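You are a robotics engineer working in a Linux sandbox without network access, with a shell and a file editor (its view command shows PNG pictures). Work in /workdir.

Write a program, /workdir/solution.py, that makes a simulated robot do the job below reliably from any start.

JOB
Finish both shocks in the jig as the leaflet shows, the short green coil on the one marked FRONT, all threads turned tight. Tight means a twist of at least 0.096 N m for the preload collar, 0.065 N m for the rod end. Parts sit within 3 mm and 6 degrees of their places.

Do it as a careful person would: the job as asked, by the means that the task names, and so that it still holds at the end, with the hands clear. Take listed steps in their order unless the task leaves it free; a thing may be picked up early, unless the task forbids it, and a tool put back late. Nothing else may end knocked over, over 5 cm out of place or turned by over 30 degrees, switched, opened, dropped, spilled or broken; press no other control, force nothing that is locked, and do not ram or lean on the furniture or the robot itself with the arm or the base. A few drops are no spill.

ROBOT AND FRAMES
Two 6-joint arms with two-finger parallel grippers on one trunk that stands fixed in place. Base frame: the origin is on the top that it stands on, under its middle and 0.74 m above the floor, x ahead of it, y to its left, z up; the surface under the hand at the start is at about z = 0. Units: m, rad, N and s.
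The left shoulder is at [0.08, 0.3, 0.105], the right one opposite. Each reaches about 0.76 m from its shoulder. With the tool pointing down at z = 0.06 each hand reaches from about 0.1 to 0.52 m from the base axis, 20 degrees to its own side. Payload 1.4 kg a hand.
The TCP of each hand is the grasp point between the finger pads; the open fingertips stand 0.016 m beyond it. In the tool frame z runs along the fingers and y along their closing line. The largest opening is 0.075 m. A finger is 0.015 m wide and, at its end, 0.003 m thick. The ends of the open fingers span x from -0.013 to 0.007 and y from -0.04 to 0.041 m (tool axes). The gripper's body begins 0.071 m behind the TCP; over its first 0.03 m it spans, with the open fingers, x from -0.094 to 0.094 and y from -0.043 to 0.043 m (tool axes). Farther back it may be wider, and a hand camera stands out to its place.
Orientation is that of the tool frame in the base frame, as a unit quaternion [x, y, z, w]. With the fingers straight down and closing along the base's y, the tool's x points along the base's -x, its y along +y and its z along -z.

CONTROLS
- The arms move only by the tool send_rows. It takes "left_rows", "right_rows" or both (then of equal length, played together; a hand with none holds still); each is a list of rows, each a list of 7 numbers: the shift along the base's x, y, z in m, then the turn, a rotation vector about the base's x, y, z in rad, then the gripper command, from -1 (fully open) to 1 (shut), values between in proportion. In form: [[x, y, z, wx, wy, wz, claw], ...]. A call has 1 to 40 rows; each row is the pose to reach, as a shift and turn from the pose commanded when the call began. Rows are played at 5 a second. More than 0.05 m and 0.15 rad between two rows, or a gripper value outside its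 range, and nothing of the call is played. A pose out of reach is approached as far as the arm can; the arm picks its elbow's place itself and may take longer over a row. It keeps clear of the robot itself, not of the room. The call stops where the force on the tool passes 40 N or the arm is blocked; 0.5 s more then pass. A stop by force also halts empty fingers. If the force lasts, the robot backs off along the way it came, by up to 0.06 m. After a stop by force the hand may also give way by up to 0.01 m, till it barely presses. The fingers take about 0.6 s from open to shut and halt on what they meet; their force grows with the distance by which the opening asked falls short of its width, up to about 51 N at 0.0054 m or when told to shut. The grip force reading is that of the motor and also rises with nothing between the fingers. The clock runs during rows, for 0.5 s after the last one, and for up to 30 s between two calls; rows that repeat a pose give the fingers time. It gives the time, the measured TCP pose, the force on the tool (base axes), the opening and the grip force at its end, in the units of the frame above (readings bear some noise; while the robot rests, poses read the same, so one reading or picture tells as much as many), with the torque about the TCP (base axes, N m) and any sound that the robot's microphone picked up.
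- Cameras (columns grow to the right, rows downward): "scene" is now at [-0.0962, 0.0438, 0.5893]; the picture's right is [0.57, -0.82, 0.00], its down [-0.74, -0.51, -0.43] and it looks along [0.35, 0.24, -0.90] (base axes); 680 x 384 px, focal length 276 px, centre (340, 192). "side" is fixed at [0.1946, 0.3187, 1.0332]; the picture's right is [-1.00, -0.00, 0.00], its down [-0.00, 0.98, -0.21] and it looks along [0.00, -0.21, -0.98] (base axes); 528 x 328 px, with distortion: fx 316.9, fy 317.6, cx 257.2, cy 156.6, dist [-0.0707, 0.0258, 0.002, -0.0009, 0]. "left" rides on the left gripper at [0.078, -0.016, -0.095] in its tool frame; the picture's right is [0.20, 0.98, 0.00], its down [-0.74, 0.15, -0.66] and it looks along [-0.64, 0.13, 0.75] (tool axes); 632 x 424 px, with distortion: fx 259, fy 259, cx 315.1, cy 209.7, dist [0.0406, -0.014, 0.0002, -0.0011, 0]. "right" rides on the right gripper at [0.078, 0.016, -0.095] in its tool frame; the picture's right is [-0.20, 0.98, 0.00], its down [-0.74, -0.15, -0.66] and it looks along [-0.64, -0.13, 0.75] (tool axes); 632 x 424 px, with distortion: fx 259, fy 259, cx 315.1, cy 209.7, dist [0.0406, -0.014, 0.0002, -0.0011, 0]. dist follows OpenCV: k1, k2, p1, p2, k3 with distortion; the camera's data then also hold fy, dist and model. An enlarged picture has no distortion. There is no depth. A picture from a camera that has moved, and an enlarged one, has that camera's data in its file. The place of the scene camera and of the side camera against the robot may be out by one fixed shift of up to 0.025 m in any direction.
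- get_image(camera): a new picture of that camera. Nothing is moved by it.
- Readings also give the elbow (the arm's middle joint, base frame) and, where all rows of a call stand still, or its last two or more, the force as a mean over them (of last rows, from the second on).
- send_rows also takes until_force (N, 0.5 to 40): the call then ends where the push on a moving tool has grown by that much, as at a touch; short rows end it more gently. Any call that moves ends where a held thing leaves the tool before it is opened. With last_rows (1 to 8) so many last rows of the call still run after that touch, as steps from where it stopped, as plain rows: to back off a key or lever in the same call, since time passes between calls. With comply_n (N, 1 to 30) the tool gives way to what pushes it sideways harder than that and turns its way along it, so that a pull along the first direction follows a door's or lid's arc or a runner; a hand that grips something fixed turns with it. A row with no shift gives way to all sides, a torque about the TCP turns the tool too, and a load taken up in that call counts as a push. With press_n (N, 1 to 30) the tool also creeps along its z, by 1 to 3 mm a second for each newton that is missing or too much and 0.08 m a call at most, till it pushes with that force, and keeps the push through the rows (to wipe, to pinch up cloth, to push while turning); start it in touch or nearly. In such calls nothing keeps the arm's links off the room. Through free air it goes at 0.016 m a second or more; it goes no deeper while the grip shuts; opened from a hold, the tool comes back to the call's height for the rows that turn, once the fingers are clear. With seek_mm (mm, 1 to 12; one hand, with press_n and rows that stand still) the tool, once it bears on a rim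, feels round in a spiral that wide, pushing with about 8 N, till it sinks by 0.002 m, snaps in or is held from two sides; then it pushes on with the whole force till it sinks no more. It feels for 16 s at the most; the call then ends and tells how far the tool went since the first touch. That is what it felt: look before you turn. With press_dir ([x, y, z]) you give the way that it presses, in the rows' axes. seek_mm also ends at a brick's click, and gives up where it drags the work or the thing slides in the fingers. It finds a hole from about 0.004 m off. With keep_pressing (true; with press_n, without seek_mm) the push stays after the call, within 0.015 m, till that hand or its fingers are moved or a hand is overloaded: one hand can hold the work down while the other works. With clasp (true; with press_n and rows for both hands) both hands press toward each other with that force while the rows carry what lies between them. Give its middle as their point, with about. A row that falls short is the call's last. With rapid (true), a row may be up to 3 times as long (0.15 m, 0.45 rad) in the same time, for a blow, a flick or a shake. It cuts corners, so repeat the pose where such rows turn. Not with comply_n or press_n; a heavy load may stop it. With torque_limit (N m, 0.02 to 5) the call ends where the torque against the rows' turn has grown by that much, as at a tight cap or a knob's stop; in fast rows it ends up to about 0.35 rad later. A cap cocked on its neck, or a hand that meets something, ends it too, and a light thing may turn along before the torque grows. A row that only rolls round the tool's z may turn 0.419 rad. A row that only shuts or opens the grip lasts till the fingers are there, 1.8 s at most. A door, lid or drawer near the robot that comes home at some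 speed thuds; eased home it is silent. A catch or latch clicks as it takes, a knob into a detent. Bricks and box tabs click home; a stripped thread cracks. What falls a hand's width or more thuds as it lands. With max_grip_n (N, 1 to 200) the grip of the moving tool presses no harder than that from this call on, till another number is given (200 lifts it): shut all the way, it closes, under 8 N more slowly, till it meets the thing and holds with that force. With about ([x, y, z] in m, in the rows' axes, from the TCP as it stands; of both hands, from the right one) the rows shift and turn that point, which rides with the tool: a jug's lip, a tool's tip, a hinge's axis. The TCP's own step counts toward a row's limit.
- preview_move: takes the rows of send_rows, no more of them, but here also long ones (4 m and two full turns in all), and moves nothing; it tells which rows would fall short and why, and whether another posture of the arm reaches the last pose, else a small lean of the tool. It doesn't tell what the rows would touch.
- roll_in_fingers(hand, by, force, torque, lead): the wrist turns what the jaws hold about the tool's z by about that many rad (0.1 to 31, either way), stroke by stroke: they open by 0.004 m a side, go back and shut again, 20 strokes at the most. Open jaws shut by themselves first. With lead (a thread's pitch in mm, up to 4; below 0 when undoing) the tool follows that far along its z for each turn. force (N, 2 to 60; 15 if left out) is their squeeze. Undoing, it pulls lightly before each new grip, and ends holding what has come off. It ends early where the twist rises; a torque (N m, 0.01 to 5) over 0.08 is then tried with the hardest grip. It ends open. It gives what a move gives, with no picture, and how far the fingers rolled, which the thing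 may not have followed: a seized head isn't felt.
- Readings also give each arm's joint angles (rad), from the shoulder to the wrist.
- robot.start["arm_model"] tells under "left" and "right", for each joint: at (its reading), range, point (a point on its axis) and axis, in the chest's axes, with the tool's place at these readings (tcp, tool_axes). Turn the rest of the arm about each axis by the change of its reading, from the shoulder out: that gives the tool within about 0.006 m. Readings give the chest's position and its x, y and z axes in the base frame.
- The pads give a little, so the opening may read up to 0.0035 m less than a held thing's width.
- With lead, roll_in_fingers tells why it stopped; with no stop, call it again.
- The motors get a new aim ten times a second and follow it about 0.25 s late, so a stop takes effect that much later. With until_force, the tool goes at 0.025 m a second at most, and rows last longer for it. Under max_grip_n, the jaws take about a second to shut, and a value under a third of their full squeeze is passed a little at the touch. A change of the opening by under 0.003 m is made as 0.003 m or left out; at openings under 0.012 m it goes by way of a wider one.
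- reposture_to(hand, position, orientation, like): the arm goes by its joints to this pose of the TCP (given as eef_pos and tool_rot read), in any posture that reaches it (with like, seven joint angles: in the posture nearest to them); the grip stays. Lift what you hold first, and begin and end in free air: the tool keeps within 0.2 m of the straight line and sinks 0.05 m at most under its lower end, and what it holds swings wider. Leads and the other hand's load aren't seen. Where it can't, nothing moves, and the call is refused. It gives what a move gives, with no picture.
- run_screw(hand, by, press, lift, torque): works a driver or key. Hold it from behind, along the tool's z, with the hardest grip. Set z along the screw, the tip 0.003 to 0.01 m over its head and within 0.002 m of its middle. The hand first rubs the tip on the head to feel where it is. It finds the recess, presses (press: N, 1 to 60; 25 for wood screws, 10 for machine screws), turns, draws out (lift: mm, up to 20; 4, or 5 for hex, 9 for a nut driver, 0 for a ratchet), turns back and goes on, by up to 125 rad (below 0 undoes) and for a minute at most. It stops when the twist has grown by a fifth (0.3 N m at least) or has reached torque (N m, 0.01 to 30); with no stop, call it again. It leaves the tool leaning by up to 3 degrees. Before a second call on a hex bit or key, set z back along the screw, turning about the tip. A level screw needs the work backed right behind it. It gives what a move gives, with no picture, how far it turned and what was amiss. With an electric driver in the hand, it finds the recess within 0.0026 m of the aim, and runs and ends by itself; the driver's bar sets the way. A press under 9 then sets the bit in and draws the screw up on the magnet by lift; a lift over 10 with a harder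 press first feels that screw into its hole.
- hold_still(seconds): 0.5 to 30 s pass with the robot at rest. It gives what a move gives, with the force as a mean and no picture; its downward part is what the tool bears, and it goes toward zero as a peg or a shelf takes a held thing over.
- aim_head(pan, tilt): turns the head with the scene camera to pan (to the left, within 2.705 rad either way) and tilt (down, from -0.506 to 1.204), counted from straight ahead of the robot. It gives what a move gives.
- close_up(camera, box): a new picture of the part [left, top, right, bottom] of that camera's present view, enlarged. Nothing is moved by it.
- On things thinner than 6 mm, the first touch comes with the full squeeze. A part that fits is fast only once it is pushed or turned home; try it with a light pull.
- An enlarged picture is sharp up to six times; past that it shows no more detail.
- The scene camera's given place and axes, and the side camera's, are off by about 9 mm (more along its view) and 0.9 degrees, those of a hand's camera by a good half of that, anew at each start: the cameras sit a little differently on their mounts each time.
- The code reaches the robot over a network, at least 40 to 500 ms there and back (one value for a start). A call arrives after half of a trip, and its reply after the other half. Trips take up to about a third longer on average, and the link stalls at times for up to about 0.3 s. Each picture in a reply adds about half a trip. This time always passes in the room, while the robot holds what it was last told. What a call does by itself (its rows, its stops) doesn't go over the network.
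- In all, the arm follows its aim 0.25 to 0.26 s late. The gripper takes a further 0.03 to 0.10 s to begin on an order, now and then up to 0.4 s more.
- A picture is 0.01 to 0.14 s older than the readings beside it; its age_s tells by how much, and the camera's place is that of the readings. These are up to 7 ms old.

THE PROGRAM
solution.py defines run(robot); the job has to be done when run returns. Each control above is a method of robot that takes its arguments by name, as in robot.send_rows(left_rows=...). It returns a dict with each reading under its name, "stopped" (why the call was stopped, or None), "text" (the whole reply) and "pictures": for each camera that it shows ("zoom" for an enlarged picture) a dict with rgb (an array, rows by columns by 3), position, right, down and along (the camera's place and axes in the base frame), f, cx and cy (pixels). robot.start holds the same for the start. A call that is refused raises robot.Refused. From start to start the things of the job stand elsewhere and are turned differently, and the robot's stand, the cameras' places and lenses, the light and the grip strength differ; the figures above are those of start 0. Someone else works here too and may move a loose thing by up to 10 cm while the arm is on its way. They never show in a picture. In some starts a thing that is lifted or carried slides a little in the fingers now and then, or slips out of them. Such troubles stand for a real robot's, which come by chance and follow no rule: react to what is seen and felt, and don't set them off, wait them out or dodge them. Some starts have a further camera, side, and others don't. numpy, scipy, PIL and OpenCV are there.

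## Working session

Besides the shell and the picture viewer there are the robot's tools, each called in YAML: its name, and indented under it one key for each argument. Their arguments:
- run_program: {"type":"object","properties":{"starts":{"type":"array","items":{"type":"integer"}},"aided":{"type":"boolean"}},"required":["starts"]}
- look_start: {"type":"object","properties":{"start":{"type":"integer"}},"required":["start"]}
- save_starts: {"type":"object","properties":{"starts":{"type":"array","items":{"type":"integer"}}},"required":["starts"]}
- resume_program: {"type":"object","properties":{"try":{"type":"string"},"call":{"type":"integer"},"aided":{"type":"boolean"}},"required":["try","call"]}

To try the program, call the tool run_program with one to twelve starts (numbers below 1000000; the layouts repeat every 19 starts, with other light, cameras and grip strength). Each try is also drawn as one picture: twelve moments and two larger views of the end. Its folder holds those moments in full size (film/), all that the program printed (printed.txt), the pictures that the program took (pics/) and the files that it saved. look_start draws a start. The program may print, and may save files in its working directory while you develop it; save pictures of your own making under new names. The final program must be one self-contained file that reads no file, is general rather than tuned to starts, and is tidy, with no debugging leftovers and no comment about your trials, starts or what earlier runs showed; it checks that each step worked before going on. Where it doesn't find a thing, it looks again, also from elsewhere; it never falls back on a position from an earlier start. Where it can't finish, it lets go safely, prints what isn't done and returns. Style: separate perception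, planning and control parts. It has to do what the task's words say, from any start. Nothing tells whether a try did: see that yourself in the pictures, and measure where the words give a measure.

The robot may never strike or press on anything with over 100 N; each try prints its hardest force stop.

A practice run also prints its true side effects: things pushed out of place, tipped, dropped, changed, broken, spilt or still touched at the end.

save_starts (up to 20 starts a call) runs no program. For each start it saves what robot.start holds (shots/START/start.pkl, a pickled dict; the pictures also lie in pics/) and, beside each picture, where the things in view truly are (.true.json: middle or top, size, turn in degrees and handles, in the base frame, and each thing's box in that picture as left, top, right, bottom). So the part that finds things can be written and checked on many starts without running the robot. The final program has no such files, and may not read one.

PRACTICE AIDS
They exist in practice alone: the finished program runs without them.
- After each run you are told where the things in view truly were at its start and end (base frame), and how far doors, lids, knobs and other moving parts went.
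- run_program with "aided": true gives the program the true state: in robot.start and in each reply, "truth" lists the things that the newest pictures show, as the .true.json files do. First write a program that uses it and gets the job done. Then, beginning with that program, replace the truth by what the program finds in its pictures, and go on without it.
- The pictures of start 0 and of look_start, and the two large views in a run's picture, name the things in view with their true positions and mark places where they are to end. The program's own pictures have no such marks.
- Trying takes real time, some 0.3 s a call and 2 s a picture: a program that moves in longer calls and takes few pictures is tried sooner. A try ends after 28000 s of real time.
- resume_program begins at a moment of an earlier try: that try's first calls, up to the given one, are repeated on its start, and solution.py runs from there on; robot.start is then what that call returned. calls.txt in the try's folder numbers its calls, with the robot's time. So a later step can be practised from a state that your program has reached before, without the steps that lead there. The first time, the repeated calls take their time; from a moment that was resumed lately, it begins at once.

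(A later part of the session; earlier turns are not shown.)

run_program:
  starts: [575,576,577,578,579,586,587,61234,271828,314159]

```text
start 575: the program ran to its end; ended at 1442 s after 676 calls; force stops 0; side effects: none; picture: runs/051_start575/film.png
truly, at the start (base frame, m): short green coil middle [0.301, -0.211, 0.042], turned -78.0 degrees; spring cup middle [0.148, -0.252, 0.006], turned 17.0 degrees; long orange coil middle [0.21, 0.186, 0.042], turned -85.0 degrees; spring cup middle [0.115, -0.109, 0.006], turned -169.0 degrees; preload collar middle [0.302, -0.352, 0.005], turned -33.0 degrees; rod end middle [0.353, -0.345, 0.006], turned 163.0 degrees; preload collar middle [0.262, -0.063, 0.005], turned 70.0 degrees; rod end middle [0.196, -0.046, 0.006], turned -13.0 degrees; peg board middle [0.273, -0.256, 0.01], turned -96.0 degrees; stripped gear middle [0.309, -0.435, 0.02], turned -90.0 degrees; mug middle [0.57, 0.3, 0.048], turned 130.0 degrees; leaflet middle [0.514, -0.112, 0.133], turned -80.0 degrees; gear board middle [0.265, -0.435, 0.011], turned -90.0 degrees; new gear middle [0.221, -0.435, 0.02], turned -90.0 degrees; peg board middle [0.285, 0.088, 0.01], turned -90.0 degrees; leaflet middle [0.529, -0.6, 0.133], turned -90.0 degrees
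truly, at the end (base frame, m): short green coil middle [0.305, -0.048, 0.075], turned -27.0 degrees; spring cup middle [0.305, -0.132, 0.128], turned -121.0 degrees; long orange coil middle [0.305, -0.132, 0.083], turned -165.0 degrees; spring cup middle [0.305, -0.048, 0.112], turned -60.0 degrees; preload collar middle [0.305, -0.048, 0.036], turned -70.0 degrees; rod end middle [0.305, -0.132, 0.148], turned 131.0 degrees; preload collar middle [0.305, -0.132, 0.036], turned 30.0 degrees; rod end middle [0.305, -0.048, 0.132], turned 13.0 degrees; stripped gear middle [0.309, -0.435, 0.02], turned -90.0 degrees; peg board middle [0.273, -0.256, 0.01], turned -96.0 degrees; new gear middle [0.221, -0.435, 0.02], turned -90.0 degrees; gear board middle [0.265, -0.435, 0.011], turned -90.0 degrees; peg board middle [0.285, 0.088, 0.01], turned -90.0 degrees; mug middle [0.57, 0.3, 0.048], turned 130.0 degrees; leaflet middle [0.514, -0.112, 0.133], turned -80.0 degrees; leaflet middle [0.529, -0.6, 0.133], turned -90.0 degrees
REAR spring cup: no free path; trying again
REAR spring cup: out of reach; trying again
REAR spring cup: out of reach; trying again
Both shocks are finished.

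start 576: the program ran to its end; ended at 2035 s after 834 calls; force stops 0; side effects: none; picture: runs/051_start576/film.png
truly, at the start (base frame, m): short green coil middle [0.23, -0.138, 0.042], turned -79.0 degrees; spring cup middle [0.349, -0.126, 0.006], turned 154.0 degrees; long orange coil middle [0.307, 0.175, 0.05], turned -117.0 degrees; spring cup middle [0.313, 0.301, 0.006], turned -99.0 degrees; preload collar middle [0.252, 0.009, 0.005], turned 72.0 degrees; rod end middle [0.344, -0.01, 0.006], turned 35.0 degrees; preload collar middle [0.177, 0.214, 0.005], turned -10.0 degrees; rod end middle [0.366, 0.235, 0.006], turned 89.0 degrees; stripped gear middle [0.309, -0.335, 0.02], turned -90.0 degrees; gear board middle [0.265, -0.335, 0.011], turned -90.0 degrees; peg board middle [0.285, 0.188, 0.01], turned -90.0 degrees; new gear middle [0.221, -0.335, 0.02], turned -90.0 degrees; mug middle [0.57, 0.4, 0.048], turned 130.0 degrees; leaflet middle [0.529, -0.5, 0.133], turned -90.0 degrees; peg board middle [0.198, -0.172, 0.01], turned -79.0 degrees; leaflet middle [0.534, -0.008, 0.133], turned -87.0 degrees
truly, at the end (base frame, m): short green coil middle [0.305, 0.052, 0.075], turned -73.0 degrees; spring cup middle [0.305, 0.052, 0.112], turned 152.0 degrees; long orange coil middle [0.305, -0.032, 0.083], turned -119.0 degrees; spring cup middle [0.305, -0.032, 0.128], turned -78.0 degrees; preload collar middle [0.305, 0.052, 0.036], turned 72.0 degrees; rod end middle [0.305, -0.032, 0.148], turned 10.0 degrees; preload collar middle [0.305, -0.032, 0.036], turned -88.0 degrees; rod end middle [0.305, 0.052, 0.132], turned 23.0 degrees; stripped gear middle [0.309, -0.335, 0.02], turned -90.0 degrees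; new gear middle [0.221, -0.335, 0.02], turned -90.0 degrees; gear board middle [0.265, -0.335, 0.011], turned -90.0 degrees; peg board middle [0.285, 0.188, 0.01], turned -90.0 degrees; peg board middle [0.198, -0.172, 0.01], turned -79.0 degrees; leaflet middle [0.529, -0.5, 0.133], turned -90.0 degrees; mug middle [0.57, 0.4, 0.048], turned 130.0 degrees; scrap tray middle [0.332, -0.67, 0.012], turned -90.0 degrees
FRONT spring cup: the spring cup is not where it was; trying again
Both shocks are finished.

start 577: the program ran to its end; ended at 1670 s after 776 calls; force stops 0; side effects: none; picture: runs/051_start577/film.png
truly, at the start (base frame, m): short green coil middle [0.316, -0.135, 0.042], turned -99.0 degrees; spring cup middle [0.237, -0.136, 0.017], turned 179.0 degrees; long orange coil middle [0.223, 0.166, 0.05], turned -119.0 degrees; spring cup middle [0.153, -0.056, 0.006], turned 157.0 degrees; preload collar middle [0.143, -0.143, 0.005], turned 51.0 degrees; rod end middle [0.216, -0.27, 0.006], turned 16.0 degrees; preload collar middle [0.355, 0.149, 0.005], turned -34.0 degrees; rod end middle [0.281, 0.277, 0.006], turned 0.0 degrees; stripped gear middle [0.309, -0.335, 0.02], turned -90.0 degrees; gear board middle [0.265, -0.335, 0.011], turned -90.0 degrees; new gear middle [0.221, -0.335, 0.02], turned -90.0 degrees; mug middle [0.57, 0.4, 0.048], turned 130.0 degrees; peg board middle [0.274, -0.155, 0.01], turned -99.0 degrees; leaflet middle [0.529, -0.5, 0.133], turned -90.0 degrees; peg board middle [0.177, 0.161, 0.01], turned -119.0 degrees; leaflet middle [0.535, 0.02, 0.133], turned -100.0 degrees
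truly, at the end (base frame, m): short green coil middle [0.306, 0.052, 0.075], turned -88.0 degrees; spring cup middle [0.305, -0.032, 0.128], turned -120.0 degrees; long orange coil middle [0.306, -0.032, 0.083], turned -116.0 degrees; spring cup middle [0.305, 0.052, 0.112], turned -144.0 degrees; preload collar middle [0.305, -0.032, 0.036], turned 132.0 degrees; rod end middle [0.305, 0.052, 0.132], turned -60.0 degrees; preload collar middle [0.305, 0.052, 0.036], turned -94.0 degrees; rod end middle [0.305, -0.032, 0.148], turned 20.0 degrees; stripped gear middle [0.309, -0.335, 0.02], turned -90.0 degrees; new gear middle [0.221, -0.335, 0.02], turned -90.0 degrees; gear board middle [0.265, -0.335, 0.011], turned -90.0 degrees; peg board middle [0.274, -0.155, 0.01], turned -99.0 degrees; peg board middle [0.177, 0.16, 0.01], turned -120.0 degrees; leaflet middle [0.529, -0.5, 0.133], turned -90.0 degrees; mug middle [0.57, 0.4, 0.048], turned 130.0 degrees; scrap tray middle [0.332, -0.67, 0.012], turned -90.0 degrees
FRONT rod end: the rod end does not go on; trying again
Both shocks are finished.

start 578: the program ran to its end; ended at 1490 s after 685 calls; force stops 0; side effects: none; picture: runs/051_start578/film.png
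truly, at the start (base frame, m): short green coil middle [0.409, 0.054, 0.034], turned -83.0 degrees; spring cup middle [0.097, -0.153, 0.006], turned -165.0 degrees; long orange coil middle [0.378, 0.425, 0.042], turned 145.0 degrees; spring cup middle [0.262, 0.082, 0.006], turned 157.0 degrees; preload collar middle [0.217, 0.143, 0.005], turned -93.0 degrees; rod end middle [0.111, -0.083, 0.006], turned 177.0 degrees; preload collar middle [0.183, 0.224, 0.005], turned -173.0 degrees; rod end middle [0.413, 0.133, 0.006], turned 160.0 degrees; stripped gear middle [0.309, -0.235, 0.02], turned -90.0 degrees; peg board middle [0.285, 0.288, 0.01], turned -90.0 degrees; leaflet middle [0.529, -0.4, 0.133], turned -90.0 degrees; gear board middle [0.265, -0.235, 0.011], turned -90.0 degrees; new gear middle [0.221, -0.235, 0.02], turned -90.0 degrees; leaflet middle [0.558, 0.107, 0.133], turned -95.0 degrees; mug middle [0.57, 0.5, 0.048], turned 130.0 degrees; peg board middle [0.285, -0.068, 0.01], turned -90.0 degrees
truly, at the end (base frame, m): short green coil middle [0.305, 0.152, 0.075], turned -36.0 degrees; spring cup middle [0.305, 0.152, 0.112], turned -19.0 degrees; long orange coil middle [0.305, 0.068, 0.083], turned 90.0 degrees; spring cup middle [0.305, 0.068, 0.128], turned 32.0 degrees; preload collar middle [0.305, 0.152, 0.036], turned -62.0 degrees; rod end middle [0.305, 0.152, 0.132], turned 61.0 degrees; preload collar middle [0.305, 0.068, 0.036], turned 125.0 degrees; rod end middle [0.305, 0.068, 0.148], turned 54.0 degrees; peg board middle [0.285, 0.288, 0.01], turned -90.0 degrees; stripped gear middle [0.309, -0.235, 0.02], turned -90.0 degrees; new gear middle [0.221, -0.235, 0.02], turned -90.0 degrees; gear board middle [0.265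, -0.235, 0.011], turned -90.0 degrees; leaflet middle [0.529, -0.4, 0.133], turned -90.0 degrees; scrap tray middle [0.332, -0.57, 0.012], turned -90.0 degrees; peg board middle [0.285, -0.068, 0.01], turned -90.0 degrees; clutch board middle [0.205, -0.605, 0.011], turned -90.0 degrees
Both shocks are finished.

start 579: the program ran to its end; ended at 1520 s after 759 calls; force stops 0; side effects: none; picture: runs/051_start579/film.png
truly, at the start (base frame, m): short green coil middle [0.344, -0.115, 0.034], turned -143.0 degrees; spring cup middle [0.384, -0.248, 0.006], turned -101.0 degrees; long orange coil middle [0.385, 0.171, 0.05], turned 52.0 degrees; spring cup middle [0.194, 0.102, 0.006], turned -91.0 degrees; preload collar middle [0.222, -0.093, 0.005], turned 98.0 degrees; rod end middle [0.081, -0.132, 0.006], turned -5.0 degrees; preload collar middle [0.225, 0.012, 0.005], turned 130.0 degrees; rod end middle [0.265, -0.04, 0.006], turned 24.0 degrees; stripped gear middle [0.309, -0.385, 0.02], turned -90.0 degrees; peg board middle [0.332, 0.185, 0.01], turned -115.0 degrees; peg board middle [0.285, -0.218, 0.01], turned -90.0 degrees; gear board middle [0.265, -0.385, 0.011], turned -90.0 degrees; mug middle [0.57, 0.35, 0.048], turned 130.0 degrees; leaflet middle [0.529, -0.55, 0.133], turned -90.0 degrees; leaflet middle [0.549, 0.007, 0.133], turned -89.0 degrees; scrap tray middle [0.332, -0.72, 0.012], turned -90.0 degrees
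truly, at the end (base frame, m): short green coil middle [0.305, 0.002, 0.075], turned -99.0 degrees; spring cup middle [0.305, -0.082, 0.128], turned -135.0 degrees; long orange coil middle [0.305, -0.082, 0.083], turned -18.0 degrees; spring cup middle [0.305, 0.002, 0.112], turned -178.0 degrees; preload collar middle [0.305, -0.082, 0.036], turned 96.0 degrees; rod end middle [0.305, -0.082, 0.148], turned 147.0 degrees; preload collar middle [0.305, 0.002, 0.036], turned -138.0 degrees; rod end middle [0.305, 0.002, 0.132], turned -123.0 degrees; stripped gear middle [0.309, -0.385, 0.02], turned -90.0 degrees; gear board middle [0.265, -0.385, 0.011], turned -90.0 degrees; peg board middle [0.285, -0.218, 0.01], turned -90.0 degrees; peg board middle [0.332, 0.186, 0.01], turned -114.0 degrees; leaflet middle [0.529, -0.55, 0.133], turned -90.0 degrees; mug middle [0.57, 0.35, 0.048], turned 130.0 degrees; leaflet middle [0.549, 0.007, 0.133], turned -89.0 degrees
Both shocks are finished.

start 586: the program ran to its end; ended at 1558 s after 670 calls; force stops 0; side effects: none; picture: runs/051_start586/film.png
truly, at the start (base frame, m): short green coil middle [0.287, -0.104, 0.042], turned -98.0 degrees; spring cup middle [0.134, -0.124, 0.006], turned 73.0 degrees; long orange coil middle [0.42, 0.266, 0.042], turned -113.0 degrees; spring cup middle [0.119, 0.056, 0.006], turned -120.0 degrees; preload collar middle [0.311, -0.241, 0.005], turned -22.0 degrees; rod end middle [0.289, 0.116, 0.006], turned -18.0 degrees; preload collar middle [0.242, -0.023, 0.005], turned 2.0 degrees; rod end middle [0.224, 0.289, 0.006], turned -88.0 degrees; stripped gear middle [0.309, -0.335, 0.02], turned -90.0 degrees; gear board middle [0.265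, -0.335, 0.011], turned -90.0 degrees; peg board middle [0.285, 0.188, 0.01], turned -90.0 degrees; new gear middle [0.221, -0.335, 0.02], turned -90.0 degrees; mug middle [0.57, 0.4, 0.048], turned 130.0 degrees; peg board middle [0.275, -0.146, 0.01], turned -80.0 degrees; leaflet middle [0.529, -0.5, 0.133], turned -90.0 degrees; leaflet middle [0.487, 0.014, 0.133], turned -96.0 degrees
truly, at the end (base frame, m): short green coil middle [0.305, 0.052, 0.075], turned -50.0 degrees; spring cup middle [0.305, -0.032, 0.128], turned 150.0 degrees; long orange coil middle [0.305, -0.032, 0.083], turned -111.0 degrees; spring cup middle [0.305, 0.052, 0.112], turned 175.0 degrees; preload collar middle [0.305, -0.032, 0.036], turned -83.0 degrees; rod end middle [0.305, -0.032, 0.148], turned 10.0 degrees; preload collar middle [0.305, 0.052, 0.036], turned -19.0 degrees; rod end middle [0.305, 0.052, 0.132], turned -57.0 degrees; stripped gear middle [0.309, -0.335, 0.02], turned -90.0 degrees; new gear middle [0.221, -0.335, 0.02], turned -90.0 degrees; gear board middle [0.265, -0.335, 0.011], turned -90.0 degrees; peg board middle [0.285, 0.188, 0.01], turned -90.0 degrees; peg board middle [0.277, -0.145, 0.01], turned -81.0 degrees; leaflet middle [0.529, -0.5, 0.133], turned -90.0 degrees; mug middle [0.57, 0.4, 0.048], turned 130.0 degrees; scrap tray middle [0.332, -0.67, 0.012], turned -90.0 degrees
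Both shocks are finished.

start 587: the program ran to its end; ended at 1526 s after 699 calls; force stops 0; side effects: none; picture: runs/051_start587/film.png
truly, at the start (base frame, m): short green coil middle [0.321, -0.183, 0.042], turned 151.0 degrees; spring cup middle [0.341, -0.072, 0.006], turned 138.0 degrees; long orange coil middle [0.211, 0.24, 0.013], turned -21.0 degrees; spring cup middle [0.171, -0.089, 0.006], turned -58.0 degrees; preload collar middle [0.242, 0.035, 0.005], turned -136.0 degrees; rod end middle [0.365, -0.013, 0.006], turned -172.0 degrees; preload collar middle [0.359, 0.107, 0.005], turned -95.0 degrees; rod end middle [0.25, -0.055, 0.006], turned -114.0 degrees; stripped gear middle [0.309, -0.335, 0.02], turned -90.0 degrees; gear board middle [0.265, -0.335, 0.011], turned -90.0 degrees; peg board middle [0.294, -0.173, 0.01], turned -83.0 degrees; new gear middle [0.221, -0.335, 0.02], turned -90.0 degrees; mug middle [0.57, 0.4, 0.048], turned 130.0 degrees; leaflet middle [0.529, -0.5, 0.133], turned -90.0 degrees; leaflet middle [0.526, 0.054, 0.133], turned -90.0 degrees; peg board middle [0.155, 0.144, 0.01], turned -110.0 degrees
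truly, at the end (base frame, m): short green coil middle [0.305, 0.052, 0.075], turned 174.0 degrees; spring cup middle [0.305, -0.032, 0.128], turned 171.0 degrees; long orange coil middle [0.305, -0.033, 0.083], turned -150.0 degrees; spring cup middle [0.305, 0.052, 0.112], turned 9.0 degrees; preload collar middle [0.305, 0.052, 0.037], turned 174.0 degrees; rod end middle [0.305, 0.052, 0.132], turned -11.0 degrees; preload collar middle [0.305, -0.032, 0.037], turned -86.0 degrees; rod end middle [0.305, -0.032, 0.148], turned -101.0 degrees; stripped gear middle [0.309, -0.335, 0.02], turned -90.0 degrees; new gear middle [0.221, -0.335, 0.02], turned -90.0 degrees; gear board middle [0.265, -0.335, 0.011], turned -90.0 degrees; peg board middle [0.294, -0.173, 0.01], turned -83.0 degrees; peg board middle [0.155, 0.144, 0.01], turned -110.0 degrees; leaflet middle [0.529, -0.5, 0.133], turned -90.0 degrees; mug middle [0.57, 0.4, 0.048], turned 130.0 degrees; leaflet middle [0.526, 0.054, 0.133], turned -90.0 degrees
Both shocks are finished.

start 61234: the program ran to its end; ended at 1447 s after 733 calls; force stops 0; side effects: none; picture: runs/051_start61234/film.png
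truly, at the start (base frame, m): short green coil middle [0.287, -0.104, 0.042], turned -98.0 degrees; spring cup middle [0.134, -0.124, 0.006], turned 73.0 degrees; long orange coil middle [0.42, 0.266, 0.042], turned -113.0 degrees; spring cup middle [0.119, 0.056, 0.006], turned -120.0 degrees; preload collar middle [0.311, -0.241, 0.005], turned -22.0 degrees; rod end middle [0.289, 0.116, 0.006], turned -18.0 degrees; preload collar middle [0.242, -0.023, 0.005], turned 2.0 degrees; rod end middle [0.224, 0.289, 0.006], turned -88.0 degrees; stripped gear middle [0.309, -0.335, 0.02], turned -90.0 degrees; gear board middle [0.265, -0.335, 0.011], turned -90.0 degrees; peg board middle [0.285, 0.188, 0.01], turned -90.0 degrees; new gear middle [0.221, -0.335, 0.02], turned -90.0 degrees; mug middle [0.57, 0.4, 0.048], turned 130.0 degrees; peg board middle [0.275, -0.146, 0.01], turned -80.0 degrees; leaflet middle [0.529, -0.5, 0.133], turned -90.0 degrees; leaflet middle [0.487, 0.014, 0.133], turned -96.0 degrees
truly, at the end (base frame, m): short green coil middle [0.305, 0.052, 0.075], turned -109.0 degrees; spring cup middle [0.305, -0.032, 0.128], turned 147.0 degrees; long orange coil middle [0.305, -0.032, 0.083], turned -131.0 degrees; spring cup middle [0.305, 0.052, 0.112], turned 166.0 degrees; preload collar middle [0.305, -0.032, 0.036], turned -56.0 degrees; rod end middle [0.305, -0.032, 0.148], turned -14.0 degrees; preload collar middle [0.305, 0.052, 0.036], turned -10.0 degrees; rod end middle [0.305, 0.052, 0.132], turned -59.0 degrees; stripped gear middle [0.309, -0.335, 0.02], turned -90.0 degrees; new gear middle [0.221, -0.335, 0.02], turned -90.0 degrees; gear board middle [0.265, -0.335, 0.011], turned -90.0 degrees; peg board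 middle [0.285, 0.188, 0.01], turned -90.0 degrees; peg board middle [0.275, -0.146, 0.01], turned -80.0 degrees; leaflet middle [0.529, -0.5, 0.133], turned -90.0 degrees; mug middle [0.57, 0.4, 0.048], turned 130.0 degrees; leaflet middle [0.487, 0.014, 0.133], turned -96.0 degrees
FRONT preload collar: the preload collar is not where it was; trying again
Both shocks are finished.

start 271828: the program ran to its end; ended at 1330 s after 662 calls; force stops 0; side effects: none; picture: runs/051_start271828/film.png
truly, at the start (base frame, m): short green coil middle [0.363, 0.082, 0.034], turned -127.0 degrees; spring cup middle [0.245, -0.121, 0.014], turned 90.0 degrees; long orange coil middle [0.292, 0.324, 0.05], turned -82.0 degrees; spring cup middle [0.161, 0.168, 0.006], turned -80.0 degrees; preload collar middle [0.259, 0.2, 0.005], turned -1.0 degrees; rod end middle [0.166, 0.1, 0.006], turned -11.0 degrees; preload collar middle [0.179, 0.022, 0.005], turned 69.0 degrees; rod end middle [0.256, 0.137, 0.006], turned -14.0 degrees; stripped gear middle [0.309, -0.235, 0.02], turned -90.0 degrees; leaflet middle [0.529, -0.4, 0.133], turned -90.0 degrees; peg board middle [0.258, 0.292, 0.01], turned -82.0 degrees; gear board middle [0.265, -0.235, 0.011], turned -90.0 degrees; new gear middle [0.221, -0.235, 0.02], turned -90.0 degrees; leaflet middle [0.538, 0.128, 0.133], turned -100.0 degrees; peg board middle [0.293, -0.1, 0.01], turned -61.0 degrees; mug middle [0.57, 0.5, 0.048], turned 130.0 degrees
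truly, at the end (base frame, m): short green coil middle [0.305, 0.152, 0.075], turned -66.0 degrees; spring cup middle [0.305, 0.068, 0.128], turned 158.0 degrees; long orange coil middle [0.305, 0.068, 0.083], turned -166.0 degrees; spring cup middle [0.305, 0.152, 0.112], turned -133.0 degrees; preload collar middle [0.305, 0.068, 0.036], turned 19.0 degrees; rod end middle [0.305, 0.068, 0.148], turned -55.0 degrees; preload collar middle [0.305, 0.152, 0.036], turned 148.0 degrees; rod end middle [0.305, 0.152, 0.132], turned -42.0 degrees; peg board middle [0.257, 0.292, 0.01], turned -82.0 degrees; stripped gear middle [0.309, -0.235, 0.02], turned -90.0 degrees; new gear middle [0.221, -0.235, 0.02], turned -90.0 degrees; gear board middle [0.265, -0.235, 0.011], turned -90.0 degrees; leaflet middle [0.529, -0.4, 0.133], turned -90.0 degrees; peg board middle [0.293, -0.1, 0.01], turned -61.0 degrees; scrap tray middle [0.332, -0.57, 0.012], turned -90.0 degrees; leaflet middle [0.538, 0.128, 0.133], turned -100.0 degrees
FRONT rod end: the rod end is not where it was; trying again
Both shocks are finished.

start 314159: the program ran to its end; ended at 1638 s after 694 calls; force stops 0; side effects: none; picture: runs/051_start314159/film.png
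truly, at the start (base frame, m): short green coil middle [0.247, -0.088, 0.034], turned 3.0 degrees; spring cup middle [0.137, -0.14, 0.006], turned -113.0 degrees; long orange coil middle [0.424, 0.158, 0.013], turned 163.0 degrees; spring cup middle [0.174, -0.086, 0.006], turned 118.0 degrees; preload collar middle [0.391, -0.204, 0.005], turned -172.0 degrees; rod end middle [0.369, -0.012, 0.006], turned -29.0 degrees; preload collar middle [0.48, 0.175, 0.005], turned -8.0 degrees; rod end middle [0.141, 0.175, 0.006], turned -30.0 degrees; peg board middle [0.285, -0.268, 0.01], turned -90.0 degrees; mug middle [0.57, 0.3, 0.048], turned 130.0 degrees; stripped gear middle [0.309, -0.435, 0.02], turned -90.0 degrees; gear board middle [0.265, -0.435, 0.011], turned -90.0 degrees; new gear middle [0.221, -0.435, 0.02], turned -90.0 degrees; peg board middle [0.295, 0.079, 0.01], turned -100.0 degrees; leaflet middle [0.556, -0.072, 0.133], turned -87.0 degrees; leaflet middle [0.529, -0.6, 0.133], turned -90.0 degrees
truly, at the end (base frame, m): short green coil middle [0.305, -0.048, 0.075], turned -77.0 degrees; spring cup middle [0.305, -0.132, 0.128], turned -18.0 degrees; long orange coil middle [0.305, -0.132, 0.083], turned -5.0 degrees; spring cup middle [0.305, -0.048, 0.112], turned 153.0 degrees; preload collar middle [0.305, -0.048, 0.036], turned 137.0 degrees; rod end middle [0.305, -0.132, 0.148], turned 59.0 degrees; preload collar middle [0.305, -0.132, 0.037], turned -138.0 degrees; rod end middle [0.305, -0.048, 0.132], turned 18.0 degrees; peg board middle [0.285, -0.268, 0.01], turned -90.0 degrees; stripped gear middle [0.309, -0.435, 0.02], turned -90.0 degrees; new gear middle [0.221, -0.435, 0.02], turned -90.0 degrees; gear board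 middle [0.265, -0.435, 0.011], turned -90.0 degrees; peg board middle [0.295, 0.079, 0.01], turned -100.0 degrees; mug middle [0.57, 0.3, 0.048], turned 130.0 degrees; leaflet middle [0.529, -0.6, 0.133], turned -90.0 degrees; leaflet middle [0.556, -0.072, 0.133], turned -87.0 degrees
REAR preload collar: no free path; trying again
REAR preload collar: there is no way to take the preload collar; trying again
REAR long orange coil: stopped in row 5 (left hand): the held thing left the tool; the commanded pose is now the measured one; trying again
Both shocks are finished.
```

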